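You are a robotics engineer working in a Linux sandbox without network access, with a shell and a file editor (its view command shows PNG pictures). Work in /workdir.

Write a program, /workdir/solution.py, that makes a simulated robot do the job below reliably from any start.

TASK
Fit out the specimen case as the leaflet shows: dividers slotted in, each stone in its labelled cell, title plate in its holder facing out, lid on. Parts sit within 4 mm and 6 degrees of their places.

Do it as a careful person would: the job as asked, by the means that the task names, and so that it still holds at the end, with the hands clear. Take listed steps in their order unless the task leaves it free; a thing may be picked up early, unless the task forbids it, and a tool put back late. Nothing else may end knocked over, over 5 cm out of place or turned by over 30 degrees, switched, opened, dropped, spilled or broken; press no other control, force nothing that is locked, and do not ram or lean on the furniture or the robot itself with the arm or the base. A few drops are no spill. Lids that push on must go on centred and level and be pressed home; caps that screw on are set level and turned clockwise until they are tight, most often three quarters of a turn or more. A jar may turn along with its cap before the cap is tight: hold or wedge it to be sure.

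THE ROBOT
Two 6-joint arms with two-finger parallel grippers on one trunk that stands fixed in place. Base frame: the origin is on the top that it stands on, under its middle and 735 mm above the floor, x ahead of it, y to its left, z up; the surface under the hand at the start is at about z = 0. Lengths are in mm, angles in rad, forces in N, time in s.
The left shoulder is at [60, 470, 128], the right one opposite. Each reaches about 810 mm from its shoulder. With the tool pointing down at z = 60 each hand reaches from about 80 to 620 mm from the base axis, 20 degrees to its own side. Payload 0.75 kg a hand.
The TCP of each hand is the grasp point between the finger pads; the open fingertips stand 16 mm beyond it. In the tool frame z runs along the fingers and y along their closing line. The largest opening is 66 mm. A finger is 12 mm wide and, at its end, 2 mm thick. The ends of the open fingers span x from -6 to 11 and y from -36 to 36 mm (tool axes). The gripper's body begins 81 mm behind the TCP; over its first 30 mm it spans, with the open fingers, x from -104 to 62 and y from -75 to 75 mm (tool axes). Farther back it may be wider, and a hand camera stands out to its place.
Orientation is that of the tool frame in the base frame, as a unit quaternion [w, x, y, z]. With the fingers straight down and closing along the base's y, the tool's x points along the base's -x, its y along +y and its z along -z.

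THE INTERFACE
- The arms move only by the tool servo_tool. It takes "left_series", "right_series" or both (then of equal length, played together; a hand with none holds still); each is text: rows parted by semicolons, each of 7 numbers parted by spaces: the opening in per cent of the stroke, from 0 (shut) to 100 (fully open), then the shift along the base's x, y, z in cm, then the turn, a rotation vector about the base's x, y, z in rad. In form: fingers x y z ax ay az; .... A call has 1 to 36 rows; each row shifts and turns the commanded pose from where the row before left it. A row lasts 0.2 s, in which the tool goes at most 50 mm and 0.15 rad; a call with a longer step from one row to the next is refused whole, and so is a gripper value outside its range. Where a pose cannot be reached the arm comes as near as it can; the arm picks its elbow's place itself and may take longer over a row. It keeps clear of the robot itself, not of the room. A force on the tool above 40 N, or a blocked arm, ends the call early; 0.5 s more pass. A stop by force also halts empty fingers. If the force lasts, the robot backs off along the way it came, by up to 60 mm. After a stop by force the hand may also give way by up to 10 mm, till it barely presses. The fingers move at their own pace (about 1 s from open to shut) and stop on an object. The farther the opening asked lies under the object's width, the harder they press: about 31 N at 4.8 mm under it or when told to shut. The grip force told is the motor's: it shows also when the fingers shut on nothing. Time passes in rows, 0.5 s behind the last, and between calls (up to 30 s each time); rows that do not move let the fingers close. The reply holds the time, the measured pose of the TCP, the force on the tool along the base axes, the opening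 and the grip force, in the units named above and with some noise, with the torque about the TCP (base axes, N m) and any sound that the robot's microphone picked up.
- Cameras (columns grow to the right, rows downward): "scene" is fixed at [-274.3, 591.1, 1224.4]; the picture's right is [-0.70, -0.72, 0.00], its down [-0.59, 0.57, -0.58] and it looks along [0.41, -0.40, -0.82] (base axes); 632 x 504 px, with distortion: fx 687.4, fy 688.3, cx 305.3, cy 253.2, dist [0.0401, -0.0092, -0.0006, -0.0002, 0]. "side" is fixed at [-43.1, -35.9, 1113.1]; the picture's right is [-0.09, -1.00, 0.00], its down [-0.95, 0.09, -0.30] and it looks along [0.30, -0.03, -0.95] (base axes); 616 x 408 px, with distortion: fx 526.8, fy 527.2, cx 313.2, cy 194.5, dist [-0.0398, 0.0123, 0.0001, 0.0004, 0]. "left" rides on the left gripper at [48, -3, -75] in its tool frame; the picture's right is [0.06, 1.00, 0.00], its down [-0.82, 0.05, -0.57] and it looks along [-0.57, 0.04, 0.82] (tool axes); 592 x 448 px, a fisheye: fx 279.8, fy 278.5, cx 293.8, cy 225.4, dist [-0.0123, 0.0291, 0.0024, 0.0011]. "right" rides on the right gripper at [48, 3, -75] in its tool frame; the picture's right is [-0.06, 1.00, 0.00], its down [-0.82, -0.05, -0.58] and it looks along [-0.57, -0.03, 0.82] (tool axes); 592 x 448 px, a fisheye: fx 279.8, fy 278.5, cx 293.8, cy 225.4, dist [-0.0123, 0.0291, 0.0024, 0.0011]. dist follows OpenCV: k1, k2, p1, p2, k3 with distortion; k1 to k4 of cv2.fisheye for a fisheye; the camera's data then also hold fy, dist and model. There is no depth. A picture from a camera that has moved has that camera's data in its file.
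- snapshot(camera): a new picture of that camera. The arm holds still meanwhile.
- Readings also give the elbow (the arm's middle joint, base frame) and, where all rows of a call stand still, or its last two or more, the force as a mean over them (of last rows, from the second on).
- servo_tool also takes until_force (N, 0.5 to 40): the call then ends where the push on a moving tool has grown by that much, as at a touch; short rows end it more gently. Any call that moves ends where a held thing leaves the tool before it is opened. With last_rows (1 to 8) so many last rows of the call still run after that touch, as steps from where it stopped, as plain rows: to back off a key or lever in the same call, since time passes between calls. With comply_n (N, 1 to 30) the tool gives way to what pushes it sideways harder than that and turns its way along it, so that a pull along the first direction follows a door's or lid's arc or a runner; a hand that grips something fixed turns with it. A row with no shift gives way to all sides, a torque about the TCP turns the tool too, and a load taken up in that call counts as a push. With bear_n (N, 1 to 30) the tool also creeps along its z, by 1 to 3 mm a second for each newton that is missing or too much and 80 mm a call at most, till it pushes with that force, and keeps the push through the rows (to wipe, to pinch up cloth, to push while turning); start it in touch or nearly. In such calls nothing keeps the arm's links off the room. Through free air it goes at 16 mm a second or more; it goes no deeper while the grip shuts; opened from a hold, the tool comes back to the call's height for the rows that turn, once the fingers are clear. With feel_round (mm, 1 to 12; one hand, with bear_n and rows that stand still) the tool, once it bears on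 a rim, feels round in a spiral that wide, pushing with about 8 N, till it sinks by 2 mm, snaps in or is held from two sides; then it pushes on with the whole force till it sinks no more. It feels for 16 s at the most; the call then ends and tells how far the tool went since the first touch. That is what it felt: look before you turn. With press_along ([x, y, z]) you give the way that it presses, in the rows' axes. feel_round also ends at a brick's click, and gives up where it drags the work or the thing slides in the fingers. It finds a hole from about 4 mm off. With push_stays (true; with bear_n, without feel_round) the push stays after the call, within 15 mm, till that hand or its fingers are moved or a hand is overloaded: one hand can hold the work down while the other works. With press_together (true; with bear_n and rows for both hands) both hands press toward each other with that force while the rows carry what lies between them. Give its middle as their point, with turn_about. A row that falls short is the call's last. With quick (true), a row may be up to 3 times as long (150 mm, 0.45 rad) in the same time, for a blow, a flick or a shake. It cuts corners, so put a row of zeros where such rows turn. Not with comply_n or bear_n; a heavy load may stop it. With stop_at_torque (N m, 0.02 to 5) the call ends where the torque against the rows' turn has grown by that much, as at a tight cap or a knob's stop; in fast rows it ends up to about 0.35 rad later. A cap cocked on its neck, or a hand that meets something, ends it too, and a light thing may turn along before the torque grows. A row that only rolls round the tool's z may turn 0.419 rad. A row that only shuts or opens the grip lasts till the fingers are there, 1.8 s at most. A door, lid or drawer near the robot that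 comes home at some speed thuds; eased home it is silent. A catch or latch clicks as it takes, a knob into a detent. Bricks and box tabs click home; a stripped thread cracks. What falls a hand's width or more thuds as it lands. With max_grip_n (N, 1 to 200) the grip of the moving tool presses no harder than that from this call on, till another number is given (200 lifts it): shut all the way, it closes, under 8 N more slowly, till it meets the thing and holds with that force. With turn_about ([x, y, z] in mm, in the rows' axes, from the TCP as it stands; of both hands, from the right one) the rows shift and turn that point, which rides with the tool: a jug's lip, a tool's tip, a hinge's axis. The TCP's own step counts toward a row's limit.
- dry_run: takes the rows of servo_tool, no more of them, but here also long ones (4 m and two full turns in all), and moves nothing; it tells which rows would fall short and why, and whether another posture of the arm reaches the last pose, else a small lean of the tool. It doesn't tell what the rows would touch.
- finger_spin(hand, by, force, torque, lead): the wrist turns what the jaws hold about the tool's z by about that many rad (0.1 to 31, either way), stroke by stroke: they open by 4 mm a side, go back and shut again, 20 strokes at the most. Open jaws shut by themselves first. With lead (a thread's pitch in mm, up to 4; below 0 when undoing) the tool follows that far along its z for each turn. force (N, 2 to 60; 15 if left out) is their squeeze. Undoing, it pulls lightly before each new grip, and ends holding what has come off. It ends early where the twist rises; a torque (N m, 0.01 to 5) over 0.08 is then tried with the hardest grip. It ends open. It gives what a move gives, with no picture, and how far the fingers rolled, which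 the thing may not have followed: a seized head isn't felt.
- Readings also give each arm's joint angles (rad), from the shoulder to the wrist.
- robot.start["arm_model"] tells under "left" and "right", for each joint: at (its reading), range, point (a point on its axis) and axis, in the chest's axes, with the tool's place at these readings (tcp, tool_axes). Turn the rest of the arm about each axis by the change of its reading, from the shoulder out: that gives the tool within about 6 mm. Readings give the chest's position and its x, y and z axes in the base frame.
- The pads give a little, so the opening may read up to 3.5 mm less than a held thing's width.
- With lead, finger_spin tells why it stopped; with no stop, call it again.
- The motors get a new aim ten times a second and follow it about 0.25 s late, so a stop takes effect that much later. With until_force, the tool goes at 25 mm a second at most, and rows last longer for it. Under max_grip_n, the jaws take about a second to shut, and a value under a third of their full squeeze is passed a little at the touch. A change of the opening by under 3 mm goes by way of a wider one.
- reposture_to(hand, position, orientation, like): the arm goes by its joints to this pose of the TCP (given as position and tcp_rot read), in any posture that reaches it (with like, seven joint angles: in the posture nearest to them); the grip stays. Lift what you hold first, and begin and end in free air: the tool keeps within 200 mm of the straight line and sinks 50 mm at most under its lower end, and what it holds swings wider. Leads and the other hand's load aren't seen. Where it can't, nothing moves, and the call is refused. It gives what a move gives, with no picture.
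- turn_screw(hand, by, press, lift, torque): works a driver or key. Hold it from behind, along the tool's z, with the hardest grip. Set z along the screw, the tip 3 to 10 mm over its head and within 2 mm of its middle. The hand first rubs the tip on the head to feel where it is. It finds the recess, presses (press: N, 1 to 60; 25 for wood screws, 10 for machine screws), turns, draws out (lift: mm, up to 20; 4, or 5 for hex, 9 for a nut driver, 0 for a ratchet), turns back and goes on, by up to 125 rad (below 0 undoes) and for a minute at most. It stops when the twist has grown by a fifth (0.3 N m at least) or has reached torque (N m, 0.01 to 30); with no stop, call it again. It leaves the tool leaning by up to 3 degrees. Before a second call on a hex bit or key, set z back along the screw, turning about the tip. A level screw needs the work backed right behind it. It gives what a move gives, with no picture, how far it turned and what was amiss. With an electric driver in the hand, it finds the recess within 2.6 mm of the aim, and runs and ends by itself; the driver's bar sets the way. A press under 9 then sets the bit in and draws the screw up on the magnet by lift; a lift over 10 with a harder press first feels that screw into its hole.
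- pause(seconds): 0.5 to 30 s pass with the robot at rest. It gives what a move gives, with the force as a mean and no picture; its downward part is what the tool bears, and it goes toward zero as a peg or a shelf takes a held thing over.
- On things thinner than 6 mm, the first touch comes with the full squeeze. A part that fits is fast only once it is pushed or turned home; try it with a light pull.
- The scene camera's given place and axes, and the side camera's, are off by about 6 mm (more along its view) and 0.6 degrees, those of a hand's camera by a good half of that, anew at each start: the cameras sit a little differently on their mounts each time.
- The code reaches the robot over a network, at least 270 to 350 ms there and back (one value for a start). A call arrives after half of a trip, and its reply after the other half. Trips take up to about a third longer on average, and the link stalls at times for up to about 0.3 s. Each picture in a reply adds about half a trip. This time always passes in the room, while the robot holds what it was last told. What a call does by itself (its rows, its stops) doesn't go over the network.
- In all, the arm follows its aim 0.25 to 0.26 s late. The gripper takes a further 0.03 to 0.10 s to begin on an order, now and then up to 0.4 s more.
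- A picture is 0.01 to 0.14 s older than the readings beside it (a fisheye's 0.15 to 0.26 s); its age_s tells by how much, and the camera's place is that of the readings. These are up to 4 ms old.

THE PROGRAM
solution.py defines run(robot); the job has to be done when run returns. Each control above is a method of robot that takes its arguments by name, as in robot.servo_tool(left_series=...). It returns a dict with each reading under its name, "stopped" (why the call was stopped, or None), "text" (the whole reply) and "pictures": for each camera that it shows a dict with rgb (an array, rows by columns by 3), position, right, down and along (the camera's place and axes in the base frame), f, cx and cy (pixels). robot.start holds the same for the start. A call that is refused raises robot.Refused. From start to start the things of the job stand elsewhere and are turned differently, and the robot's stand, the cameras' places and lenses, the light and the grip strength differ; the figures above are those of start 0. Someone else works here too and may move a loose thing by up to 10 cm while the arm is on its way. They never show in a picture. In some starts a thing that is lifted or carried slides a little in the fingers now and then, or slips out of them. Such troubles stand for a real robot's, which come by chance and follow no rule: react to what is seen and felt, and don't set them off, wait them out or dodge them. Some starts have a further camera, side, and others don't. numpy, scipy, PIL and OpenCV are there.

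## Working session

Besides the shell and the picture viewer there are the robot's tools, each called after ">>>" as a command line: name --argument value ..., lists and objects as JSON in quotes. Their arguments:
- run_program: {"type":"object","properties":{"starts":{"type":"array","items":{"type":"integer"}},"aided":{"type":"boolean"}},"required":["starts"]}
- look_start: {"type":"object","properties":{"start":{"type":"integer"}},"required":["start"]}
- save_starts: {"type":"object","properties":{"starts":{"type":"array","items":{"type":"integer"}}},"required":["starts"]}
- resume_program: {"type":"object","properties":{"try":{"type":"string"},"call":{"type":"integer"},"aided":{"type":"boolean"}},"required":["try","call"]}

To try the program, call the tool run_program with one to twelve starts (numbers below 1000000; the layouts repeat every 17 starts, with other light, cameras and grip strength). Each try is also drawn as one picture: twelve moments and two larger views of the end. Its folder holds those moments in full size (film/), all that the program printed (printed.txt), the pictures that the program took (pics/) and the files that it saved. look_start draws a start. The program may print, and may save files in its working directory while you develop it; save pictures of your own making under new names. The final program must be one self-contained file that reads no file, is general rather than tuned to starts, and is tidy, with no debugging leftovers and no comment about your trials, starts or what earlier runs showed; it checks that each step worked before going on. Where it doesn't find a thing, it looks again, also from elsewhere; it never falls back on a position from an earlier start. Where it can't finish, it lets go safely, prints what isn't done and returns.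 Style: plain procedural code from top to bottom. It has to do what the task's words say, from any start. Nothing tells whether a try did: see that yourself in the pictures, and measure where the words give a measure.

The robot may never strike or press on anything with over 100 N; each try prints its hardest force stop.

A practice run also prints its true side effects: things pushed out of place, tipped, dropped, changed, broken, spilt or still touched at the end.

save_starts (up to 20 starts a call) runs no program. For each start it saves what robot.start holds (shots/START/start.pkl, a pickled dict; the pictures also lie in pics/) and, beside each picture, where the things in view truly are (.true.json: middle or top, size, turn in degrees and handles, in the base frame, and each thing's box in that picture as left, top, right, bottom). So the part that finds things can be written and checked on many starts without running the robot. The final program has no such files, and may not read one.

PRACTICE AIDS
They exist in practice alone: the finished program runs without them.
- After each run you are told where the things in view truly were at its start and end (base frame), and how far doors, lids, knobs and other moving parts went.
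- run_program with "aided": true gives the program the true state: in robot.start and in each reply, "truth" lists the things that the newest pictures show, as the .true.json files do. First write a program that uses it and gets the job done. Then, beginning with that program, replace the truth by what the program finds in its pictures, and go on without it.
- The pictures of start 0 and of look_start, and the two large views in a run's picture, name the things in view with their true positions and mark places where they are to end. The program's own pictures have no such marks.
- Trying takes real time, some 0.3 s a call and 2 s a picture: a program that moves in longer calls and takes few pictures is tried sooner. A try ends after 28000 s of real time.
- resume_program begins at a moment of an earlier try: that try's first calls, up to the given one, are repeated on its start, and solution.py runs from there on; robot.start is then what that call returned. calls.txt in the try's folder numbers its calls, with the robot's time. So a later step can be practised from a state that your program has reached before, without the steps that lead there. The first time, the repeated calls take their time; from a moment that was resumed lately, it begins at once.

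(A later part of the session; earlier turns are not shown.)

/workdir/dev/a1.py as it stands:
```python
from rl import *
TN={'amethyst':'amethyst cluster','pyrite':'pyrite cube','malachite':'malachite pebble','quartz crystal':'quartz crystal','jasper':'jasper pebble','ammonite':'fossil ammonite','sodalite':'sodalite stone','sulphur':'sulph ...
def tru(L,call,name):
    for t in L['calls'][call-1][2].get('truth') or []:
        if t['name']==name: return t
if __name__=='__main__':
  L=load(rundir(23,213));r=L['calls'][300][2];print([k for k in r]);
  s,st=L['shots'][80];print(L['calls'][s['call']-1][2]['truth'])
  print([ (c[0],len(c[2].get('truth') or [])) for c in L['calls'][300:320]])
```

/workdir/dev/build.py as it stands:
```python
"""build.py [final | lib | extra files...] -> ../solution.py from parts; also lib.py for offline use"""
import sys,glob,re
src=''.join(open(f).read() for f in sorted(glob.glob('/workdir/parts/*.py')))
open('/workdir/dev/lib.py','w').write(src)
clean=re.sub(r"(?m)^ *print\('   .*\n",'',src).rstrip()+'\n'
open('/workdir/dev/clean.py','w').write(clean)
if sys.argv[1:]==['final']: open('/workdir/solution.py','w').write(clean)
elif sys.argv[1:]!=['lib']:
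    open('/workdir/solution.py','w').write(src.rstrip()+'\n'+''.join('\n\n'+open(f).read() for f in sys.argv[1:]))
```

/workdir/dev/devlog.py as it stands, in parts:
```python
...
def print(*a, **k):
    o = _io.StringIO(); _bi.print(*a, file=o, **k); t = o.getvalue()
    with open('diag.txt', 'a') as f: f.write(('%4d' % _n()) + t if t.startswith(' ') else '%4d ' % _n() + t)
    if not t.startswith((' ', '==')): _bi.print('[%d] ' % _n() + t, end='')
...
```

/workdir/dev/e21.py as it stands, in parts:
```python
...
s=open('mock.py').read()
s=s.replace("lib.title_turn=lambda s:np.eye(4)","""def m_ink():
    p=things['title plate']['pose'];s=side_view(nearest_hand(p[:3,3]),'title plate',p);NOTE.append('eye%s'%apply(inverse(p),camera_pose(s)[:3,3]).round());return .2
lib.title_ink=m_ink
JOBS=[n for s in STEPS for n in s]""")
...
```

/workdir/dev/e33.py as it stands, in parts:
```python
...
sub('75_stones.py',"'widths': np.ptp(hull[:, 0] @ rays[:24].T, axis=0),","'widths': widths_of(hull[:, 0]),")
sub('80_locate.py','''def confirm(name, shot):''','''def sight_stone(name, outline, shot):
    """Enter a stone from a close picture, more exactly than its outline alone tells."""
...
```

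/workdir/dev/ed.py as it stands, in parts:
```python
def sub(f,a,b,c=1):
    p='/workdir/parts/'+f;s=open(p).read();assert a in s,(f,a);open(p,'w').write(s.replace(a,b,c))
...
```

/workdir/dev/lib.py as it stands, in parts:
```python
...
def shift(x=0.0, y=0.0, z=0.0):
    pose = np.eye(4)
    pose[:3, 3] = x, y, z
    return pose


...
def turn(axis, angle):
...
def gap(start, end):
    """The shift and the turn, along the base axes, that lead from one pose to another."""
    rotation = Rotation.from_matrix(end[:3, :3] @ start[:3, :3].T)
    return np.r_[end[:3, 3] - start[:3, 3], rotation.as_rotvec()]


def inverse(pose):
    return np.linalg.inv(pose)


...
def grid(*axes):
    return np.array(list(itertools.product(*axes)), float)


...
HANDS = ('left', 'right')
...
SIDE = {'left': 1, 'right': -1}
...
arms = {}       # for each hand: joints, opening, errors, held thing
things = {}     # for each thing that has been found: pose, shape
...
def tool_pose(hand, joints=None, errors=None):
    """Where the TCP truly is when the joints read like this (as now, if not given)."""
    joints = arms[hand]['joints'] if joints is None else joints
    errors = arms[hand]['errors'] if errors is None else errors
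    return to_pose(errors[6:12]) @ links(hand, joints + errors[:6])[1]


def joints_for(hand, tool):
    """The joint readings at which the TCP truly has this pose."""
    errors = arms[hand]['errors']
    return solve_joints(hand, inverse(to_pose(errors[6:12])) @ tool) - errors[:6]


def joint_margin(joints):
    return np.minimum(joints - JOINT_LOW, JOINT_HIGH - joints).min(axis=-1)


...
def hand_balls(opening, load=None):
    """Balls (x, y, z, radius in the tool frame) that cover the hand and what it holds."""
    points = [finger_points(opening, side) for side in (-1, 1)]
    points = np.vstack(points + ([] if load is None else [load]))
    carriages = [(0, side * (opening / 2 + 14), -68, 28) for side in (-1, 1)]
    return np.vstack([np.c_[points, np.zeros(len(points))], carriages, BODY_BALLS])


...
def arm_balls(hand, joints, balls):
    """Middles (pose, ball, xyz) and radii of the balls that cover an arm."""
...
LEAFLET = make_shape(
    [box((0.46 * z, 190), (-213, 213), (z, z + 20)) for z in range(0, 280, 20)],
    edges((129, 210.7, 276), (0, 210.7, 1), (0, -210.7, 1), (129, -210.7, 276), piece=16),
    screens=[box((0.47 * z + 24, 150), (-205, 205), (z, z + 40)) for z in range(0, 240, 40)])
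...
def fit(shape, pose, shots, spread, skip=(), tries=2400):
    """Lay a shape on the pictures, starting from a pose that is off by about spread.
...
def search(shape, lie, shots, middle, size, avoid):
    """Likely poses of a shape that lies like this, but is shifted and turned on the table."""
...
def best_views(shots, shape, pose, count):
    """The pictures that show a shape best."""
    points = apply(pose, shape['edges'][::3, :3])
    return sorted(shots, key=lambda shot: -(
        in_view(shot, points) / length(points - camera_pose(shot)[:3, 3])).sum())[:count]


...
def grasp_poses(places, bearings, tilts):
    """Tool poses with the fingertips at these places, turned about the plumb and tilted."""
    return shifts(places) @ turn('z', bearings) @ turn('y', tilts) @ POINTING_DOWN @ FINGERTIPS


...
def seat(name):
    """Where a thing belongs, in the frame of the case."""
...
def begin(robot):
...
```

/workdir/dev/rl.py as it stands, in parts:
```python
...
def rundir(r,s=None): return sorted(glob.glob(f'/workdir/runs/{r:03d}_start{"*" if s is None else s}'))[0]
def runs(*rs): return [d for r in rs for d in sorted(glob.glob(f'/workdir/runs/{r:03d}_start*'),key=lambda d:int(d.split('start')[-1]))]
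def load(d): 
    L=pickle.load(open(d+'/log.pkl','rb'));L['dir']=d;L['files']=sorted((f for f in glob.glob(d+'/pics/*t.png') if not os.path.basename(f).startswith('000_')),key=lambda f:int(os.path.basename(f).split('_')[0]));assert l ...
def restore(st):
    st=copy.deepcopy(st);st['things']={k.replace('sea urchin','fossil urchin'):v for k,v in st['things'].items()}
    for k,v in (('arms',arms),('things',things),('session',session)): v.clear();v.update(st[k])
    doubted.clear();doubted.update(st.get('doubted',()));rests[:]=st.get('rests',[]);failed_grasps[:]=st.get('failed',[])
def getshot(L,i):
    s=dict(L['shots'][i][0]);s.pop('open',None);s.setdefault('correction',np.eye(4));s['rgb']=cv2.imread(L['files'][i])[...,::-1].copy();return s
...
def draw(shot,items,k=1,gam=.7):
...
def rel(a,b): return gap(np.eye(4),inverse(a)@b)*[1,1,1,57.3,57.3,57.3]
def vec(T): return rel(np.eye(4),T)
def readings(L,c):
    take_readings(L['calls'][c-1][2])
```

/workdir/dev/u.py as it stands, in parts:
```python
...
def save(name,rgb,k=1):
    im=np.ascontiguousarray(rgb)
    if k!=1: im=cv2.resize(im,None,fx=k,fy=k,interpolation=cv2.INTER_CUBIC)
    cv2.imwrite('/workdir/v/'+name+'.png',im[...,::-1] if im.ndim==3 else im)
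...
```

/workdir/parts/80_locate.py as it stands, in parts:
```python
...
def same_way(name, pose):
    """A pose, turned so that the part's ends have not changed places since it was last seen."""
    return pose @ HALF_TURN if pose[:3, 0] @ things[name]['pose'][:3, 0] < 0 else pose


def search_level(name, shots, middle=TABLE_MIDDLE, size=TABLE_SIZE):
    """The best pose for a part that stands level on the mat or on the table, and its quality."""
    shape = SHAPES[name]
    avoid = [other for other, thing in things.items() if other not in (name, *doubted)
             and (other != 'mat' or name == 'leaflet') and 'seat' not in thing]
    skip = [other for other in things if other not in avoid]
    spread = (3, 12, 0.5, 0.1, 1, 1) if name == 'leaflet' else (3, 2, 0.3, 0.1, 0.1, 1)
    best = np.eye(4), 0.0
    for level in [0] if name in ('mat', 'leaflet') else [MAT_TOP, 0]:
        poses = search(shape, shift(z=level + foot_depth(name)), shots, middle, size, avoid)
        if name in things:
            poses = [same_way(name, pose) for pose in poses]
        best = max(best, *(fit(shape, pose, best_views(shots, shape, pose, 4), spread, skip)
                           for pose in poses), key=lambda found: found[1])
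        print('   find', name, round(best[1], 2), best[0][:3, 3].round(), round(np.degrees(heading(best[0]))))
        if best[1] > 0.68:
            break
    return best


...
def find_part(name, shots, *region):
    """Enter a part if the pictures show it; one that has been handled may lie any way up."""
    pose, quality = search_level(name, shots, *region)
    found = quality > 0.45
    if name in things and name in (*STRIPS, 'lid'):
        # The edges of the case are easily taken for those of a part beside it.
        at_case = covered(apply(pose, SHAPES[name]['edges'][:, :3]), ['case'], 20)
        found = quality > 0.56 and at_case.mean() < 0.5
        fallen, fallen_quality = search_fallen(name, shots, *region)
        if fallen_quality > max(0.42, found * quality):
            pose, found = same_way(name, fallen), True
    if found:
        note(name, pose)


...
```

```bash
cd /workdir/dev; cat > b3.py <<'EOF'
from a1 import *
L=load(rundir(24,210))
st=[st for s,st in L['shots'] if s['call']<=497][-1];restore(st);C=things['case']['pose']
for c in range(495,504):
    n,k,r=L['calls'][c-1];readings(L,c)
    t=tru(L,c,'specimen case')
    print(c,n,[ (a,b.count(';')+1) for a,b in k.items() if 'series' in a],vec(inverse(C)@tool_pose('right'))[:3].round(1),(inverse(C)@tool_pose('right'))[:3,2].round(2),r['right_gripper_width'],r['right_wrist_force'],r['stopped'] and r['stopped'][:30],t and (t['centre'],t['yaw']),arms['right']['joints'].round(2),tool_pose('left')[:3,3].round())
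print(L['calls'][499][1])
print(seat('fossil urchin')[:3,3])
EOF
OMP_NUM_THREADS=1 python b3.py; cat ../parts/60_calibrate.py | sed -n 1,60p; grep -h "find leaflet" ../runs/0{16,17,18,19,23,24}*/diag.txt | awk '{print $4}' | sort | tr '\n' ' '
```

```text
# --------------------------------------------------------------------------
# Finding the case's card, and learning the arms' errors from its rings
# --------------------------------------------------------------------------

def search_rings(shot, frame, size, angles):
    """Score and pose of the best match of the card's twelve rings round a frame."""
    image, valid = plan_view(shot, frame, size, 1.0)
    image = np.log(cv2.GaussianBlur(image, (0, 0), 0.7) + 10)
    ink = cv2.morphologyEx(image, cv2.MORPH_BLACKHAT, np.ones((5, 5)))
    ink *= (valid / np.maximum(1, ink.max(axis=2) / 0.2))[..., None]
    ink = cv2.resize(ink, None, fx=0.5, fy=0.5, interpolation=cv2.INTER_AREA)
    rows, columns = ink.shape[:2]
    away = np.hypot(*np.mgrid[-14:15, -14:15]) * 2
    margin, best = 75, (0.0, frame)
    for scale in np.arange(0.88, 1.14, 0.04):
        ring = np.exp(-0.5 * ((away - RING_RADIUS * scale) / 1.5) ** 2)
        disc = 1.0 * (away < (RING_RADIUS + 5) * scale)
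        rings = np.maximum(cv2.filter2D(ink, -1, ring / ring.sum() - disc / disc.sum()), 1e-6)
        likeness = (rings / length(rings)[..., None]) @ (RING_INKS.T / length(RING_INKS))
        maps = np.float32(np.sqrt(length(rings))[..., None] * np.exp(15 * (likeness - 1)))
        maps = cv2.blur(cv2.dilate(maps, np.ones((3, 3))), (3, 3))
        maps = [np.pad(layer, margin) for layer in cv2.split(maps)]
        for angle in angles:
            steps = np.rint(apply(turn('z', angle), CELLS) * scale / 2).astype(int) + margin
            total = sum(layer[y:y + rows, x:x + columns] for layer, (x, y, _) in zip(maps, steps))
            _, score, _, (column, row) = cv2.minMaxLoc(total)
            if score > best[0]:
                pose = frame @ shift(2 * column + 1 - size[0] / 2, 2 * row + 1 - size[1] / 2)
                eye = camera_pose(shot)[:3, 3]
                pose[:3, 3] = eye + (pose[:3, 3] - eye) / scale
                best = score, pose @ turn('z', angle)
    return best


def sighting(shot, shape, pose, spread):
    """A shape's pose before the camera, and the weights that go with that measurement; or None."""
    pose, quality = fit(shape, pose, [shot], spread, skip=things)
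    if quality < 0.48:
        return None
    found = trace(shot, shape, pose, np.full(6, 1e-4), things)
    match = agreement(found['offsets'], found['weights'], np.zeros(len(found['rates'])), 0.6)[0]
    good = match > 0.4
    view = inverse(camera_pose(shot)) @ pose
    points = apply(view, found['points'][good])
    moved = np.array([project(shot, apply(to_pose(nudge), points)) for nudge in np.eye(6) * 1e-4])
    rates = ((moved - project(shot, points)) * found['normal'][good]).sum(axis=2) * 1e4
    unsteady = np.repeat([0.25, 0.0008], 3) * (0.3 if shape is FINGERS else 1)
    variance = 0.2 * inverse(rates @ rates.T + 1e-6 * np.eye(6)) + np.diag(unsteady ** 2)
    return {'shot': shot, 'shape': shape, 'view': view,
            'weights': np.linalg.cholesky(inverse(variance)).T}


def sight_rings(shot, card):
    pose = search_rings(shot, card, (320, 380), np.radians(np.arange(-9, 10, 3)))[1]
    return sighting(shot, RINGS, pose, (3, 3, 5, 3, 3, 1.5))


def sight_fingers(shots):
    """The open fingers, which stay put in one hand's pictures, tell how its camera is mounted."""
    blend = np.uint8(np.percentile([shot['rgb'] for shot in shots], 70, axis=0))
0.41 0.52 0.58 0.68 0.69 0.71 0.71 0.71 0.72 0.72 0.73 0.74 0.75 0.75 0.75 0.75 0.75 0.76 0.76 0.76 0.76 0.76 0.76 0.76 0.77 0.78 0.78 0.79 0.79 0.8 0.8 0.8 0.81 0.81 0.81 0.81 0.81 0.82 0.82 0.82 0.82 0.82 0.82 0.83 0.83 0.83 0.83 0.84 0.85 0.86 0.89 0.89 0.89 Traceback (most recent call last):
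  File "/workdir/dev/b3.py", line 5, in <module>
    n,k,r=L['calls'][c-1];readings(L,c)
                          ~~~~~~~~^^^^^
  File "/workdir/dev/rl.py", line 29, in readings
    take_readings(L['calls'][c-1][2])
    ~~~~~~~~~~~~~^^^^^^^^^^^^^^^^^^^^
  File "/workdir/dev/lib.py", line 194, in take_readings
    w, x, y, z = reply[hand + '_tcp_rot']
                 ~~~~~^^^^^^^^^^^^^^^^^^^
KeyError: 'left_tcp_rot'
```

View /workdir/start0/pics/000_side.png

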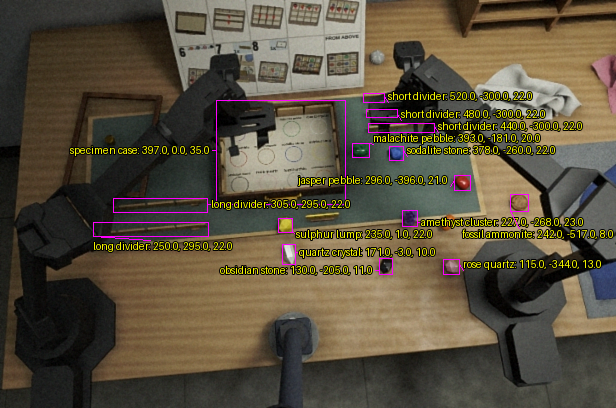

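```bash
cd /workdir/dev; sed -i 's/;readings(L,c)/\n    if n=="snapshot": print(c,n);continue\n    readings(L,c)/' b3.py; OMP_NUM_THREADS=1 python b3.py; sed -n 60,172p ../parts/60_calibrate.py; cat ../parts/70_search.py
```

```text
495 snapshot
496 servo_tool [('right_series', 7)] [-67.  -31.8  56. ] [ 0.22  0.   -0.98] 34.3 [-2.5, -0.5, -0.4] None ([353.0, 89.0, 35.0], -5.0) [0.95 0.76 0.93 0.15 1.26 2.55] [261. 400. 230.]
497 servo_tool [('right_series', 9)] [-70.  -30.5  22.5] [ 0.2   0.01 -0.98] 34.3 [-4.3, -6.0, -4.0] None ([353.0, 89.0, 35.0], -5.0) [0.95 0.78 0.99 0.15 1.2  2.55] [261. 400. 230.]
498 servo_tool [('right_series', 4)] [-69.3 -31.5  22.9] [ 0.2   0.   -0.98] 37.7 [4.2, 5.4, -1.1] None ([353.0, 90.0, 35.0], -5.0) [0.95 0.78 0.99 0.15 1.19 2.54] [261. 400. 230.]
499 servo_tool [('right_series', 9)] [-66.1 -27.5  56.2] [ 0.19  0.02 -0.98] 38.4 [3.0, 6.3, -10.1] None ([351.0, 91.0, 53.0], -6.0) [0.95 0.78 0.89 0.15 1.31 2.57] [261. 400. 230.]
500 servo_tool [('right_series', 7)] [-79.3 -31.7  49.9] [ 0.16  0.03 -0.99] 38.8 [-13.2, -20.6, -6.9] stopped in row 3 (right hand): ([352.0, 78.0, 49.0], -4.0) [0.94 0.77 0.93 0.15 1.32 2.53] [261. 400. 230.]
501 servo_tool [('right_series', 7)] [-75.4 -29.9  65.2] [ 0.17  0.03 -0.99] 39.8 [-8.0, -11.4, -10.1] None ([351.0, 79.0, 57.0], -4.0) [0.94 0.77 0.87 0.16 1.37 2.54] [261. 400. 230.]
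502 servo_tool [('right_series', 21)] [-99.6 -39.2  57.2] [ 0.12  0.05 -0.99] 40.8 [-7.0, -8.4, -2.6] stopped in row 4 (right hand): ([355.0, 34.0, 35.0], 4.0) [0.91 0.75 0.94 0.15 1.38 2.4 ] [261. 400. 230.]
503 servo_tool [('right_series', 7)] [-96.8 -38.5  70.9] [ 0.13  0.05 -0.99] 65.6 [-1.9, -3.1, -2.4] None ([355.0, 34.0, 35.0], 4.0) [0.91 0.74 0.9  0.15 1.42 2.4 ] [261. 400. 230.]
{'right_series': '100.00000 0.15919 -0.66220 1.06970 0.00906 -0.00637 0.01446; 100.00000 0.03209 -0.90785 1.07620 0.00588 -0.00792 0.02771; 100.00000 -0.01701 -0.94962 1.04321 0.00546 -0.00791 0.02790; 100.00000 -0.03162 -0.49504 0.50718 0.00232 -0.00373 0.01408; 100.00000 0.00000 0.00000 0.00000 0.00000 0.00000 0.00000; 100.00000 0.00000 0.00000 0.00000 0.00000 0.00000 0.00000; 100.00000 -0.09049 0.24641 -0.46030 -0.00585 0.00271 -0.00056'}
[-62. -31.  11.]
    blend = np.uint8(np.percentile([shot['rgb'] for shot in shots], 70, axis=0))
    shot = shots[0] | {'rgb': blend, 'open': np.ones(blend.shape[:2], np.uint8)}
    tool, spread = tool_pose(shot['hand'], shot['joints']), (3, 3, 4, 0.3, 0.3, 0.3)
    fits = [fit(FINGERS, tool @ shift(z=depth), [shot], spread, things) for depth in (-8, 0, 8)]
    pose = max(fits, key=lambda found: found[1])[0]
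    return sighting(shot, FINGERS, pose, np.multiply(spread, 0.5))


def solve_errors(sightings, card):
    """The arms' errors and the card's pose that explain the sightings, and those which fit."""
    def unpack(unknowns):
        errors = {hand: unknowns[18 * index:18 * index + 18] * ERROR_SIZE
                  for index, hand in enumerate(HANDS)}
        return errors, card @ shift(*unknowns[36:38] * 30) @ turn('z', unknowns[38] * 0.1)

    def misses(unknowns):
        errors, pose = unpack(unknowns)
        rows = []
        for seen in sightings:
            shot, own = seen['shot'], errors[seen['shot']['hand']]
            place = pose if seen['shape'] is RINGS else tool_pose(shot['hand'], shot['joints'], own)
            miss = inverse(seen['view'] @ inverse(place) @ camera_pose(shot, own))
            rows.append(seen['weights'] @ np.r_[miss[:3, 3], cv2.Rodrigues(miss[:3, :3])[0][:, 0]])
        return np.array(rows)

    def softened(unknowns, scale):
        rows = misses(unknowns)
        size = length(rows)[:, None] / scale + 1e-6
        return np.r_[(rows * np.sqrt(np.log1p(size ** 2)) / size).ravel(), unknowns]

    unknowns = np.zeros(39)
    for scale in (100, 20, 5):
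        unknowns = least_squares(softened, unknowns, args=[scale], max_nfev=6).x
    fits = (length(misses(unknowns)) < 6) & (np.abs(unknowns[:36]).max() < 5)
    return *unpack(unknowns), list(itertools.compress(sightings, fits))


def varied_views(hand, card, count):
    """Joint angles, as unlike each other as can be, from which the card is in view."""
    choices = grid(np.radians(range(0, 360, 15)), np.radians(range(-10, 45, 10)))
    target = card[:3, 3] + (0, 25 * SIDE[hand], 0)
    joints = joints_for(hand, np.vstack([view_pose(hand, target, *choices.T, distance)
                                         for distance in (200, 270)]))
    joints = joints[joint_margin(joints) > 0.08]
    joints = joints[clearance(hand, joints, floor=MAT_TOP + 30, other_arm=False) > 45]
    chosen = [arms[hand]['joints']]
    for _ in range(min(count, len(joints))):
        apart = length((joints[:, None] - np.array(chosen)) * [2, 2, 1.5, 1.5, 1.5, 0.5])
        chosen.append(joints[apart.min(axis=1).argmax()])
    return sorted(chosen[1:], key=lambda angles: angles[5])


# Places for the camera in a look over the table: x, distance from the middle, bearing inward.
SURVEY = ((340, 40, -90), (260, 320, -90), (100, 80, 0), (100, 240, 0), (500, 320, -60),
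          (460, 360, 0), (380, 200, 90), (260, 560, 90), (420, 560, 90), (620, 480, 150))


def survey(hand, height):
    """Pictures of a hand's half of the table, taken from this height."""
    rest(OTHER[hand])
    arms[hand]['opening'] = FULL_OPENING
    shots = []
    for x, y, bearing in SURVEY:
        eye = x, y * SIDE[hand], height
        joints = joints_for(hand, view_pose(hand, eye, -np.radians(bearing) * SIDE[hand], 0.1, 0))
        if joint_margin(joints) > 0 and clearance(hand, joints, other_arm=False)[0] > 20:
            travel(hand, joints)
            shots.append(photograph(hand))
    return shots


def find_card(shots):
    """The card's rough pose, and the pictures that look down on its part of the table."""
    table = shift(400, 0, CARD_HEIGHT)
    points = plan_points(table, (300, 400), 10)
    facing = sorted(shots, key=lambda shot: -nearness(shot, points)[
        plan_view(shot, table, (300, 400), 10)[1]].sum())[:4]
    card = max((search_rings(shot, table, (600, 700), np.radians(range(-180, 180, 4)))
                for shot in facing), key=lambda found: found[0])[1]
    card[2, 3] = CARD_HEIGHT
    return card, facing


def learn_errors(shots, card):
    """Learn the arms' errors from pictures of the card. Gives the card's pose, if all adds up."""
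    sightings = [sight_rings(shot, card) for shot in shots]
    sightings += [sight_fingers([shot for shot in shots if shot['hand'] == hand]) for hand in HANDS]
    sightings = list(filter(None, sightings))
    errors, card, fitting = solve_errors(sightings, card)
    hands = [seen['shot']['hand'] for seen in fitting]
    print('   calibration', len(sightings), [hands.count(hand) for hand in HANDS], sum(seen['shape'] is FINGERS for seen in fitting))
    if len(sightings) - len(fitting) > 2 or min(map(hands.count, HANDS)) < 6:
        return None
    for hand in HANDS:
        arms[hand]['errors'] = errors[hand]
    return card


def calibrate():
    """Look over the table, then at the card. Gives both sets of pictures and the card's pose."""
    for height in (320, 300, 340):
        shots = [shot for hand in HANDS for shot in survey(hand, height)]
        card, card_shots = find_card(shots)
        for hand in HANDS:
            rest(OTHER[hand])
            for joints in varied_views(hand, card, 8):
                travel(hand, joints)
                card_shots.append(photograph(hand))
        if (card := learn_errors(card_shots, card)) is not None:
            for shot in shots + card_shots:
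                shot.pop('open', None)
            return shots, card_shots[4:], card
    raise Trouble('the rings on the card of the case were not seen well enough')
# --------------------------------------------------------------------------
# Searching for things by their outlines
# --------------------------------------------------------------------------

TABLE_MIDDLE, TABLE_SIZE = (380, 0), (768, 1344)


def nearness(shot, points):
    """The weight of a picture for some points: highest where it looks squarely down on them."""
    rays = camera_pose(shot)[:3, 3] - points
    return np.float32(np.maximum(rays[..., 2], 0) / length(rays)) ** 5


def footprint(pose, boxes, points, margin):
    """Which points lie over some boxes, seen from above."""
    corners = np.vstack([part[:3] + (part[3:] + 0.1) * CORNERS for part in boxes])
    outline = cv2.convexHull(np.float32(apply(pose, corners)[:, :2]))[:, 0]
    inside = np.ones(points.shape[:-1], bool)
    for corner, side in zip(outline, np.roll(outline, -1, axis=0) - outline):
        beyond = (points[inside][:, :2] - corner) @ (side[::-1] * [1, -1])
        inside[inside] = beyond < margin * length(side)
    return inside


def covered(points, names, margin, blocks=()):
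    """Which points lie over one of these things or blocks, or over a foot of the robot."""
    places = [(things[name]['pose'], things[name]['shape']['boxes']) for name in names]
    places += [(np.eye(4), np.array(foot)) for foot in (FIXTURES, *STANDS.values())]
    return np.any([footprint(*place, points, margin) for place in (*places, *blocks)], axis=0)


def plan_edges(shots, frame, size):
    """The edges in a level plane that the pictures agree on, as vectors of twice their angle."""
    points = plan_points(frame, size, 8)
    total, weight = 0, 0.1
    for shot in shots:
        image, valid = plan_view(shot, frame, size, 1.0)
        image = np.log(cv2.GaussianBlur(image, (0, 0), 0.7) + 10)
        dx, dy = (cv2.Sobel(image, -1, order, 1 - order, scale=0.125) for order in (1, 0))
        vectors = cv2.merge([cv2.transform(part, np.ones((1, 3)))
                             for part in (dy * dy - dx * dx, -2 * dx * dy)])
        share = cv2.resize(nearness(shot, points), size) * valid
        vectors *= (share / (cv2.magnitude(*cv2.split(vectors)) + 0.04 ** 2))[..., None]
        total, weight = total + vectors, weight + share
    total = total / weight[..., None]
    return total - cv2.blur(total, (21, 21))


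def search(shape, lie, shots, middle, size, avoid):
    """Likely poses of a shape that lies like this, but is shifted and turned on the table."""
    middles, halves = apply(lie, shape['edges'][:, :3]), shape['edges'][:, 3:6] @ lie[:3, :3].T
    levels, counts = np.unique(middles[:, 2].round(1), return_counts=True)
    level = levels[counts > len(middles) / 10].max()
    top = np.flatnonzero(np.abs(middles[:, 2] - level) < 0.1)
    top = top[::1 + len(top) // 70]
    frame = shift(*middle, level)
    vectors = cv2.GaussianBlur(plan_edges(shots, frame, size), (0, 0), 1.0)
    vectors = cv2.resize(vectors, None, fx=0.5, fy=0.5, interpolation=cv2.INTER_AREA)
    points = plan_points(frame, size, 2)
    vectors[covered(points, avoid, 6)] = 0
    reach = int(length(middles[top, :2]).max() / 2) + 2
    across, diagonal = (np.pad(layer, reach) for layer in cv2.split(vectors))
    rows, columns = vectors.shape[:2]
    directions = (2 * np.arctan2(halves[top, 1], halves[top, 0]) + 1).round(3) % 6.283 - 1
    best, best_angle = np.zeros((2, rows, columns), np.float32)
    for angle in np.arange(-np.pi / 2, np.pi / 2, max(1.6 / reach, 0.015)):
        score = np.zeros((rows, columns), np.float32)
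        steps = np.rint(apply(turn('z', angle), middles[top]) / 2).astype(int) + reach
        for direction in np.unique(directions.round(2)):
            doubled = direction + 2 * angle
            layer = cv2.addWeighted(across, np.cos(doubled), diagonal, np.sin(doubled), 0)
            for x, y, _ in steps[directions.round(2) == direction]:
                score += layer[y:y + rows, x:x + columns]
        best_angle[score > best] = angle
        np.maximum(best, score, out=best)
    poses = []
    for _ in range(12):
        column, row = cv2.minMaxLoc(best)[3]
        poses.append(shift(*points[row, column, :2]) @ turn('z', best_angle[row, column]) @ lie)
        core = np.percentile(middles[top, :2], (15, 85), axis=0).T
        best[footprint(poses[-1] @ inverse(lie), [box(*core, (0, 0))], points, 8)
             & (np.abs(np.sin(best_angle - best_angle[row, column])) < 0.3)] = 0
    return poses


def in_view(shot, points):
    pixels = project(shot, apply(inverse(camera_pose(shot)), points))
    return sample(open_view(shot), pixels[None], cv2.INTER_NEAREST)[0]


def best_views(shots, shape, pose, count):
    """The pictures that show a shape best."""
    points = apply(pose, shape['edges'][::3, :3])
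    return sorted(shots, key=lambda shot: -(
        in_view(shot, points) / length(points - camera_pose(shot)[:3, 3])).sum())[:count]
```

```bash
cd /workdir/dev; cat > b4.py <<'EOF'
from a1 import *
import collections
seen={}
rows=[]
for d in runs(16,17,18,19,23,24):
    L=load(d);st=L['shots'][-1][1];T=[s for _,s in L['shots'] if 'lid' in s['things']][0]['things']
    k=int(d.split('start')[-1])
    if 'leaflet' in T:
        M=T['mat']['pose'];M=M@turn('z',np.pi*(M[0,0]<0))
        seen.setdefault(k%17,[]).append((k,rel(M,T['leaflet']['pose'])[[0,1,5]].round(),rel(M,T['case']['pose'])[[0,1,5]].round(),M[:2,3].round()))
    prev={}
    for c,(n,kw,r) in enumerate(L['calls'],1):
        if n!='servo_tool': continue
        for h in HANDS:
            if h+'_series' in kw:
                rr=np.array([[float(v) for v in x.split()] for x in kw[h+'_series'].split(';')]);op=rr[0,0]*.66
                if not rr[:,1:].any() and prev.get(h)==0 and op>0:
                    nxt=L['calls'][c][2].get(h+'_gripper_width')
                    rows.append((k,c,op,r[h+'_gripper_width'],nxt if nxt is not None else np.nan,r[h+'_grip_force']))
                prev[h]=op
for k in sorted(seen): print(k,seen[k][0],len(seen[k]))
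R=np.array(rows);d=R[:,2]-R[:,3];print(len(R),np.percentile(d,(0,1,10,50,90,95,98,99,100)))
print(R[d>1])
EOF
OMP_NUM_THREADS=1 python b4.py; cat > b5.py <<'EOF'
from a1 import *
L=load(rundir(24,214));st=[s for _,s in L['shots'] if 'lid' in s['things']][0];restore(st)
ims=[]
for i in range(20):
    sh=getshot(L,i);ims.append(cv2.resize(draw(sh,[(LEAFLET,shift(650,50,0),(255,0,255))]),None,fx=.5,fy=.5,interpolation=cv2.INTER_AREA))
u.save('a',u.grid(ims,5))
EOF
OMP_NUM_THREADS=1 python b5.py
```

```text
Traceback (most recent call last):
  File "/workdir/dev/b4.py", line 6, in <module>
    L=load(d);st=L['shots'][-1][1];T=[s for _,s in L['shots'] if 'lid' in s['things']][0]['things']
                                     ~~~~~~~~~~~~~~~~~~~~~~~~~~~~~~~~~~~~~~~~~~~~~~~~~^^^
IndexError: list index out of range
```

View /workdir/v/a.png

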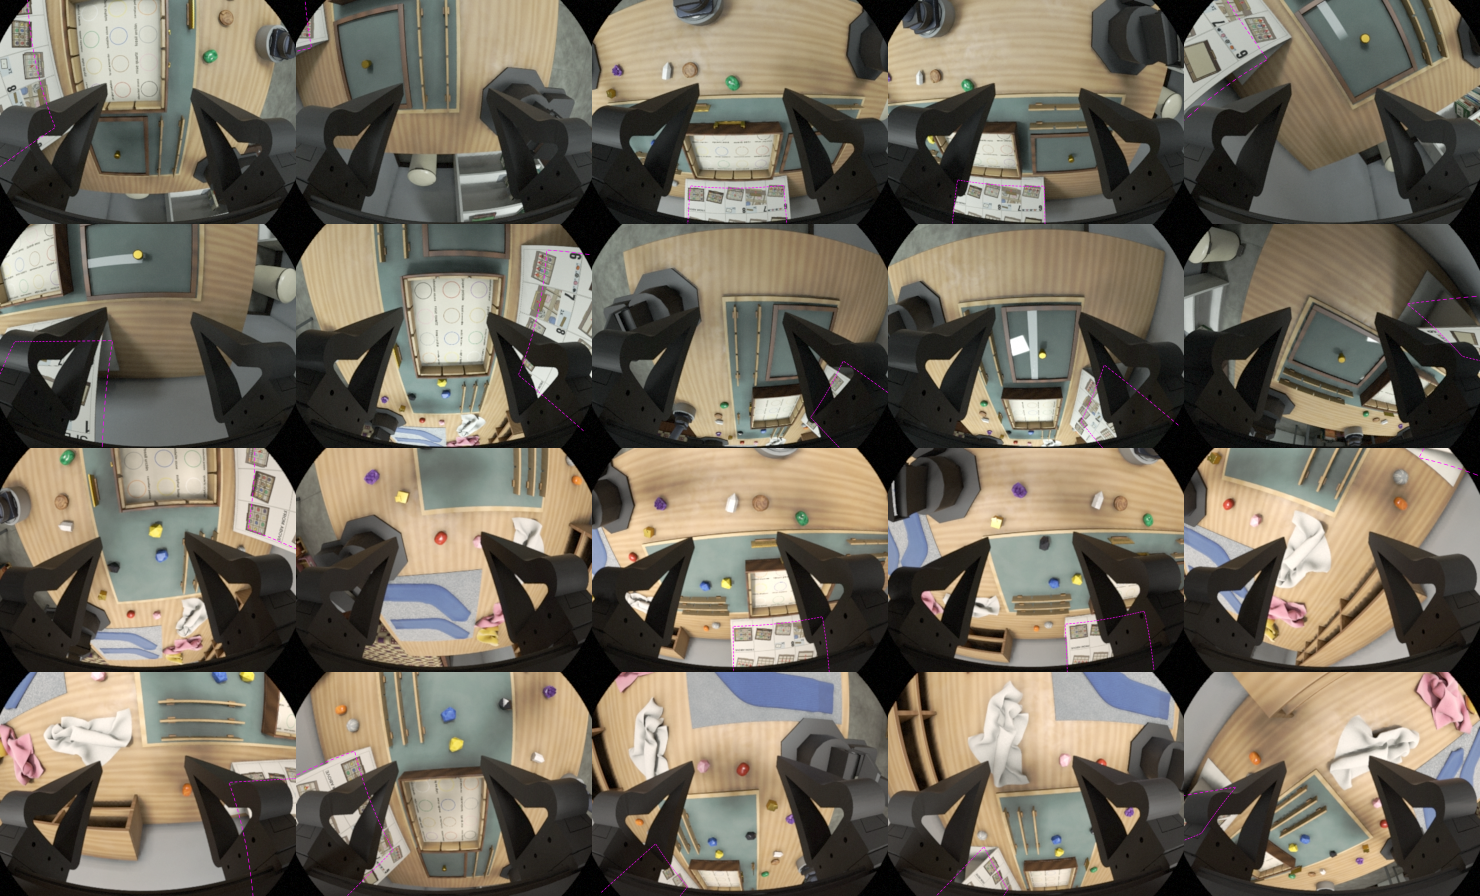

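```bash
cd /workdir/dev; sed -i "s/;T=\[s for _,s in L\['shots'\] if 'lid' in s\['things'\]\]\[0\]\['things'\]/;T=([s['things'] for _,s in L['shots'] if 'lid' in s['things']]+[{}])[0]/" b4.py; OMP_NUM_THREADS=1 python b4.py; grep -h "find leaflet" ../runs/0{16,17,18,19,23,24}*/diag.txt | awk '$4<0.7'
```

```text
0 (102, array([180.,  -0.,  -0.]), array([20., -0.,  0.]), array([383.,  -1.])) 3
1 (103, array([204., -39.,   1.]), array([20., -0.,  0.]), array([380.,  50.])) 2
2 (104, array([182.,  36.,   1.]), array([21.,  1.,  0.]), array([382.,  48.])) 2
3 (105, array([187., -33.,  -1.]), array([ 21., -63.,  86.]), array([383., -50.])) 4
4 (106, array([191.,   9.,  -2.]), array([21.,  1.,  0.]), array([379.,  48.])) 2
5 (124, array([193., -15.,   1.]), array([21.,  1., -0.]), array([381.,  49.])) 1
6 (108, array([198., -22.,   2.]), array([23., 43., 85.]), array([325.,  50.])) 5
7 (109, array([192.,  -7.,   2.]), array([19.,  0.,  0.]), array([379.,  52.])) 2
8 (110, array([193.,  36.,   2.]), array([20., -0.,  0.]), array([376., -47.])) 4
9 (111, array([194.,  44.,   2.]), array([21.,  0.,  0.]), array([383.,  47.])) 4
10 (112, array([198.,  -1.,   3.]), array([20.,  0.,  0.]), array([381.,  47.])) 3
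11 (113, array([210.,   7.,   0.]), array([20.,  0.,  0.]), array([380.,  50.])) 4
12 (114, array([186., -34.,   2.]), array([21., -0., -0.]), array([385.,  49.])) 3
13 (115, array([196.,  13.,   2.]), array([20.,  0., -0.]), array([380.,  48.])) 3
14 (116, array([201.,  -7.,  -3.]), array([21., -1., -0.]), array([382.,  48.])) 4
15 (100, array([195., -13.,  -2.]), array([19., -1., -0.]), array([380., -50.])) 3
16 (101, array([ 179.,  -31., -179.]), array([21.,  0.,  0.]), array([382.,  49.])) 3
1351 [-1.4  -0.9  -0.2   0.    0.4   1.2   2.6   3.35  7.6 ]
[[100.  253.   30.6  29.3  30.6   0. ]
 [100.  361.   33.1  32.1  33.1   0. ]
 [100.  391.   42.6  41.4  42.6   0.1]
 [102.  330.   44.4  42.3  44.4   0. ]
 [103.  328.   43.9  41.8  43.9   0.1]
 [104.  459.   38.5  36.1  38.4   0.1]
 [104.  502.   42.4  40.6  42.3   0. ]
 [106.  280.   36.2  34.   36.1   0. ]
 [108.  211.   36.1  34.8  36.    0. ]
 [109.  505.   42.5  38.4  42.5   0.1]
 [111.  233.   36.2  34.8  36.3   0.1]
 [111.  355.   44.   42.3  44.1   0.1]
 [113.  382.   35.5  33.   35.9   0. ]
 [115.  425.   36.1  33.7  36.3   0.1]
 [115.  441.   42.6  41.2  42.6   0. ]
 [115.  457.   43.3  39.9  43.2   0.1]
 [116.  225.   36.2  34.1  36.    0. ]
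 [117.  412.   42.4  41.2  42.2   0. ]
 [118.  388.   37.3  33.1  37.2   0. ]
 [119.  351.   44.5  43.2  44.2   0. ]
 [119.  425.   42.6  41.3  42.6   0. ]
 [120.  334.   43.9  41.3  43.9   0. ]
 [121.  385.   42.4  41.   42.4   0. ]
 [122.  200.   35.9  34.1  35.6   0.1]
 [124.  313.   44.   42.8  44.2   0.1]
 [124.  387.   35.5  34.   35.7   0. ]
 [124.  406.   42.3  39.4  42.2   0.1]
 [125.  325.   44.2  41.6  44.3   0. ]
 [125.  379.   39.5  37.8  39.4   0.1]
 [125.  396.   42.4  39.1  42.3   0.1]
 [126.  219.   36.1  34.5  36.1   0. ]
 [132.  228.   36.2  35.1  36.2   0.1]
 [132.  402.   34.7  33.5  34.7   0. ]
 [135.  225.   36.2  34.1  36.3   0. ]
 [127.  499.   33.   31.5  33.    0.1]
 [127.  514.   37.8  35.7  37.6   0.1]
 [127.  530.   42.6  41.   42.6   0. ]
 [128.  213.   36.   34.4  36.    0.1]
 [128.  347.   37.2  35.6  36.8   0.1]
 [128.  389.   36.8  34.   37.2   0.1]
 [129.  421.   36.4  28.8  36.4   0.1]
 [130.  366.   38.2  35.5  37.9   0.1]
 [130.  417.   35.1  33.4  35.    0. ]
 [130.  433.   42.6  38.9  42.5   0. ]
 [133.  449.   36.5  32.   36.5   0. ]
 [133.  464.   42.6  40.6  42.6   0.1]
 [134.  249.   36.2  33.3  36.2   0. ]
 [134.  419.   43.5  39.7  43.5   0.1]
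 [139.  315.   38.4  36.7  38.2   0.1]
 [139.  374.   42.3  40.6  42.5   0. ]
 [142.  333.   37.4  36.4  37.4   0. ]
 [142.  361.   39.2  36.1  39.3   0. ]
 [210.  410.   36.6  34.7  36.4   0.1]
 [210.  425.   37.2  36.   37.1   0.1]
 [210.  459.   38.6  35.7  38.8   0.1]
 [210.  473.   42.3  38.4  42.5   0. ]
 [213.  445.   42.4  40.2  42.4   0.1]
 [215.  241.   36.1  33.1  36.1   0.1]
 [215.  477.   42.6  38.8  42.6   0.1]
 [217.  222.   36.4  33.6  36.2   0.1]
 [217.  259.   35.8  33.6  35.7   0.1]
 [217.  323.   44.2  42.6  44.1   0.1]
 [217.  395.   35.   32.8  34.8   0. ]
 [217.  426.   43.4  40.6  43.5   0.1]
 [218.  220.   36.2  34.7  36.2   0.1]
 [218.  263.   36.6  34.7  36.5   0. ]
 [218.  394.   33.6  32.5  33.6   0. ]
 [218.  412.   35.5  34.2  35.    0.1]
 [218.  429.   42.6  36.8  42.6   0.1]
 [210.  498.   42.3  37.7  38.4   0. ]
 [210.  567.   31.1  29.9  30.9   0. ]
 [212.  348.   44.   40.2  43.8   0.1]
 [213.  534.   42.4  37.8  42.6   0. ]
 [215.  309.   29.7  28.5  29.6   0. ]
 [215.  380.   44.5  41.4  44.5   0.1]
 [215.  489.   42.6  37.6  42.6   0.1]
 [218.  527.   44.6  43.4  44.6   0.1]
 [218.  701.   42.6  39.8  42.6   0. ]]
  78   find leaflet 0.68 [574. -62.  -0.] -2
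  78   find leaflet 0.58 [570. -12.   0.] 2
  78   find leaflet 0.52 [583.  51.   0.] 3
  78   find leaflet 0.69 [568. -13.   1.] 2
  78   find leaflet 0.41 [ 795. -177.   -0.] 0
```

```bash
cd /workdir/dev; cat > b6.py <<'EOF'
from a1 import *
import lib,sys
lib.print=lambda *a,**k:None
def prep(d):
    L=load(d);st=[s for _,s in L['shots'] if 'lid' in s['things']][0];restore(st)
    shots=[getshot(L,i) for i,(s,t) in enumerate(L['shots'][:36])][:-16]
    was=things.get('leaflet',{}).get('pose')
    for k in list(things):
        if k not in('case','mat'): del things[k]
    return shots,was
if __name__=='__main__':
  for d in (rundir(24,214),rundir(23,214)):
    shots,was=prep(d);print(len(shots),was is not None and vec(was))
    mid=things['mat']['pose'][:2,3]+(270,0)
    for p in search(LEAFLET,np.eye(4),shots,mid,(304,800),['case','mat']):
        q=fit(LEAFLET,p,best_views(shots,LEAFLET,p,4),(3,12,.5,.1,1,1),[])
        print(vec(p)[[0,1,5]].round(),vec(q[0])[[0,1,5]].round(),round(q[1],2))
EOF
OMP_NUM_THREADS=1 python b6.py
```

```text
20 False
[578.  81.   3.] [579.  59.   3.] 0.31
[586. -69.   3.] [584. -54.   3.] 0.27
[796. 293.   1.] [798. 272.   0.] 0.4
[ 576. -165.  -86.] [ 600. -163.  -87.] 0.25
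[ 754. -155.  -87.] [ 759. -155.  -87.] 0.27
[600. 257. -87.] [593. 257. -87.] 0.29
[762. 265. -87.] [765. 265. -87.] 0.36
[568. 243.   3.] [569. 223.   3.] 0.28
[ 796. -175.   -1.] [ 795. -177.   -0.] 0.41
[796. 133.  -0.] [798. 112.   0.] 0.34
[764. 277.  -3.] [764. 280.  -3.] 0.29
[772.  53.   3.] [772.  54.   3.] 0.4
20 [579.25  45.93   0.88  -0.01   4.03   3.02]
[580.  44.   3.] [579.  46.   3.] 0.83
[572. 194.   3.] [570. 219.   3.] 0.14
[798. 194.  -0.] [799. 195.   0.] 0.36
[ 588. -118.    3.] [ 588. -125.    3.] 0.3
[ 576. -166.  -86.] [ 554. -167.  -87.] 0.2
[ 754. -156.  -87.] [ 756. -156.  -87.] 0.25
[648. 260. -87.] [647. 260. -88.] 0.31
[ 796. -144.   -0.] [ 798. -140.   -0.] 0.34
[796. 372.   1.] [798. 376.   0.] 0.49
[768. 332.  -3.] [768. 331.  -3.] 0.3
[800. 266. -87.] [798. 267. -87.] 0.34
[774.  54.   3.] [773.  55.   3.] 0.39
```

```bash
cd /workdir/dev; cat > e36.py <<'EOF'
from ed import *
sub('80_locate.py','''        if name in things:
            poses = [same_way(name, pose) for pose in poses]
''','''        if name in things:
            poses = [same_way(name, pose) for pose in poses]
        if name == 'leaflet':
            # The search goes by its lower edge, which leaves open how far along that it stands.
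            poses = [pose @ shift(y=along) for pose in poses[:5] for along in range(-100, 101, 25)]
''')
sub('80_locate.py','''    found = quality > 0.45
    if name in things''','''    found = quality > (0.55 if name == 'leaflet' else 0.45)
    if name in things''')
EOF
python e36.py; python build.py lib; cat > b7.py <<'EOF'
from b6 import *
for d in runs(17,18,19,23,24)[int(sys.argv[1])::2]:
    shots,was=prep(d);t=time.process_time()
    p,q=search_level('leaflet',shots,things['mat']['pose'][:2,3]+(240,0),(160,800))
    print(d[-3:],round(q,2),(rel(was,p) if was is not None else vec(p))[[0,1,5]].round(),round(time.process_time()-t,1),end=' | ',flush=True)
EOF
export OMP_NUM_THREADS=1; python b7.py 0 > /tmp/o0 & python b7.py 1 > /tmp/o1; wait; cat /tmp/o0 /tmp/o1
cat > x9.py <<'EOF'
def run(robot):
    begin(robot)
    rng = np.random.default_rng(0)
    rows = []
    for hand in HANDS:
        tool0 = tool_pose(hand)
        for k in range(260):
            b, r = rng.uniform(-0.5, 1.7) * SIDE[hand], rng.uniform(62, 130)
            place = (r * np.cos(b), r * np.sin(b), rng.uniform(3, 12))
            tool = grasp_poses([place], np.array([rng.uniform(0, 6.28)]), np.array([rng.uniform(-0.63, 0.63)]))[0]
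            for _ in range(300):
                q = joints_for(hand, tool)
                op = rng.uniform(30, 60)
                balls = hand_balls(op)
                mid, rad = arm_balls(hand, q, balls)
                d = (np.hypot(mid[0, :, 0], mid[0, :, 1]) - rad)[mid[0, :, 2] > 60].min()
                if joint_margin(q) > 0.02 and 20 < d < 90:
                    break
                tool = grasp_poses([place], np.array([rng.uniform(0, 6.28)]), np.array([rng.uniform(-0.63, 0.63)]))[0]
            else:
                continue
            out = np.r_[place[:2], 0] / r
            way = [tool0, shift(*out * 120 + (0, 0, 90)) @ tool] + [shift(*out * s) @ tool for s in (80, 60, 50, 40, 35, 30, 25, 20, 15, 10, 5, 0)]
            text = '; '.join(' '.join('%.5f' % v for v in (op / 0.66, *gap(a, c)[:3] / 10, *gap(a, c)[3:])) for a, c in zip(way, way[1:]))
            try:
                reply = robot.dry_run(**{hand + '_series': text})
                rows.append((hand, op, way, reply['text']))
            except robot.Refused as e:
                rows.append((hand, op, way, 'REFUSED ' + str(e)))
    import pickle
    pickle.dump(rows, open('dry.pkl', 'wb'))
    for r in rows[:3]: print(r[3][:700])
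EOF
python build.py x9.py
```

```text
110 0.8 [ 0. -0. -0.] 2.4 | 112 0.82 [-0.  0. -0.] 2.6 | 114 0.76 [-0. -0. -0.] 2.5 | 116 0.82 [-0.  0.  0.] 2.3 | 118 0.83 [-0. -0. -0.] 2.3 | 120 0.81 [-2.  0. -0.] 2.3 | 122 0.75 [-0. -0.  0.] 2.4 | 124 0.75 [-0.  0.  0.] 2.2 | 126 0.8 [ 0. -0. -0.] 2.6 | 132 0.82 [0. 0. 0.] 2.5 | 127 0.66 [-2. -0.  0.] 2.4 | 129 0.74 [-4. -6.  1.] 2.5 | 133 0.78 [0. 0. 0.] 2.5 | 136 0.75 [-0. -0. -0.] 2.9 | 142 0.8 [-1. -0. -0.] 2.7 | 207 0.84 [ 0. -0.  0.] 2.5 | 212 0.74 [2. 0. 0.] 2.4 | 214 0.83 [ 0. -0. -0.] 2.5 | 217 0.84 [-0. -0. -0.] 2.7 | 210 0.75 [-0.  0.  0.] 2.7 | 213 0.85 [0. 0. 0.] 2.8 | 215 0.82 [-0.  0. -0.] 2.6 | 111 0.79 [ 0. -0. -0.] 2.6 | 113 0.89 [-0.  0.  0.] 2.6 | 115 0.83 [-0.  0. -0.] 2.6 | 117 0.85 [-1.  0.  0.] 2.3 | 119 0.8 [ 0. -0.  0.] 2.2 | 121 0.77 [-0.  0. -0.] 2.4 | 123 0.83 [ 0. -0. -0.] 2.2 | 125 0.81 [-1.  0. -0.] 2.4 | 131 0.75 [-2.  1. -0.] 2.7 | 135 0.74 [-1. -0. -0.] 2.5 | 128 0.74 [ 0.  0. -0.] 2.4 | 130 0.86 [ 0. -0.  0.] 2.7 | 134 0.83 [ 0.  0. -0.] 2.7 | 139 0.83 [ 0.  1. -0.] 2.8 | 148 0.81 [-1.  1.  0.] 2.6 | 210 0.79 [-0. -0.  0.] 2.5 | 213 0.89 [-0.  0. -0.] 2.4 | 215 0.89 [-0.  0.  0.] 2.5 | 218 0.84 [ 0. -0. -0.] 2.5 | 212 0.82 [ 0. -0.  0.] 2.6 | 214 0.8 [578.  46.   3.] 2.7 | 218 0.77 [ 1. -0.  0.] 2.6 | 
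```

>>> run_program --starts '[210]' --aided true

```text
start 210: the program ran to its end; ended at 192 s after 520 calls; force stops 0; side effects: none; picture: runs/025_start210/film.png
truly, at the start (base frame, mm): specimen case middle [353.0, 90.0, 35.0], turned -5.0 degrees; short divider middle [470.0, -250.0, 22.0], turned -90.0 degrees; short divider middle [430.0, -250.0, 22.0], turned -90.0 degrees; short divider middle [390.0, -250.0, 22.0], turned -90.0 degrees; long divider middle [200.0, 345.0, 22.0], turned -90.0 degrees; long divider middle [255.0, 345.0, 22.0], turned -90.0 degrees; amethyst cluster middle [256.0, -66.0, 23.0], turned -161.0 degrees; pyrite cube middle [324.0, -144.0, 22.0], turned 43.0 degrees; malachite pebble middle [106.0, 65.0, 11.0], turned -10.0 degrees; quartz crystal middle [265.0, -437.0, 10.0], turned 156.0 degrees; jasper pebble middle [404.0, -92.0, 21.0], turned -1.0 degrees; fossil ammonite middle [195.0, -206.0, 17.0], turned 121.0 degrees; sodalite stone middle [328.0, -210.0, 22.0], turned -168.0 degrees; sulphur lump middle [67.0, 159.0, 13.0], turned -162.0 degrees; obsidian stone middle [175.0, 43.0, 20.0], turned -22.0 degrees; rose quartz middle [127.0, -325.0, 13.0], turned 151.0 degrees
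truly, at the end (base frame, mm): specimen case middle [353.0, 90.0, 35.0], turned -5.0 degrees; short divider middle [470.0, -250.0, 22.0], turned -90.0 degrees; short divider middle [430.0, -250.0, 22.0], turned -90.0 degrees; short divider middle [390.0, -250.0, 22.0], turned -90.0 degrees; long divider middle [200.0, 345.0, 22.0], turned -90.0 degrees; long divider middle [255.0, 345.0, 22.0], turned -90.0 degrees; amethyst cluster middle [256.0, -66.0, 23.0], turned -161.0 degrees; pyrite cube middle [324.0, -144.0, 22.0], turned 43.0 degrees; malachite pebble middle [106.0, 65.0, 11.0], turned -10.0 degrees; quartz crystal middle [265.0, -437.0, 10.0], turned 156.0 degrees; jasper pebble middle [404.0, -92.0, 21.0], turned -1.0 degrees; fossil ammonite middle [195.0, -206.0, 17.0], turned 121.0 degrees; sodalite stone middle [328.0, -210.0, 22.0], turned -168.0 degrees; sulphur lump middle [67.0, 159.0, 13.0], turned -162.0 degrees; obsidian stone middle [175.0, 43.0, 20.0], turned -22.0 degrees; rose quartz middle [127.0, -325.0, 13.0], turned 151.0 degrees
every row is in reach
every row is in reach
every row is in reach
```

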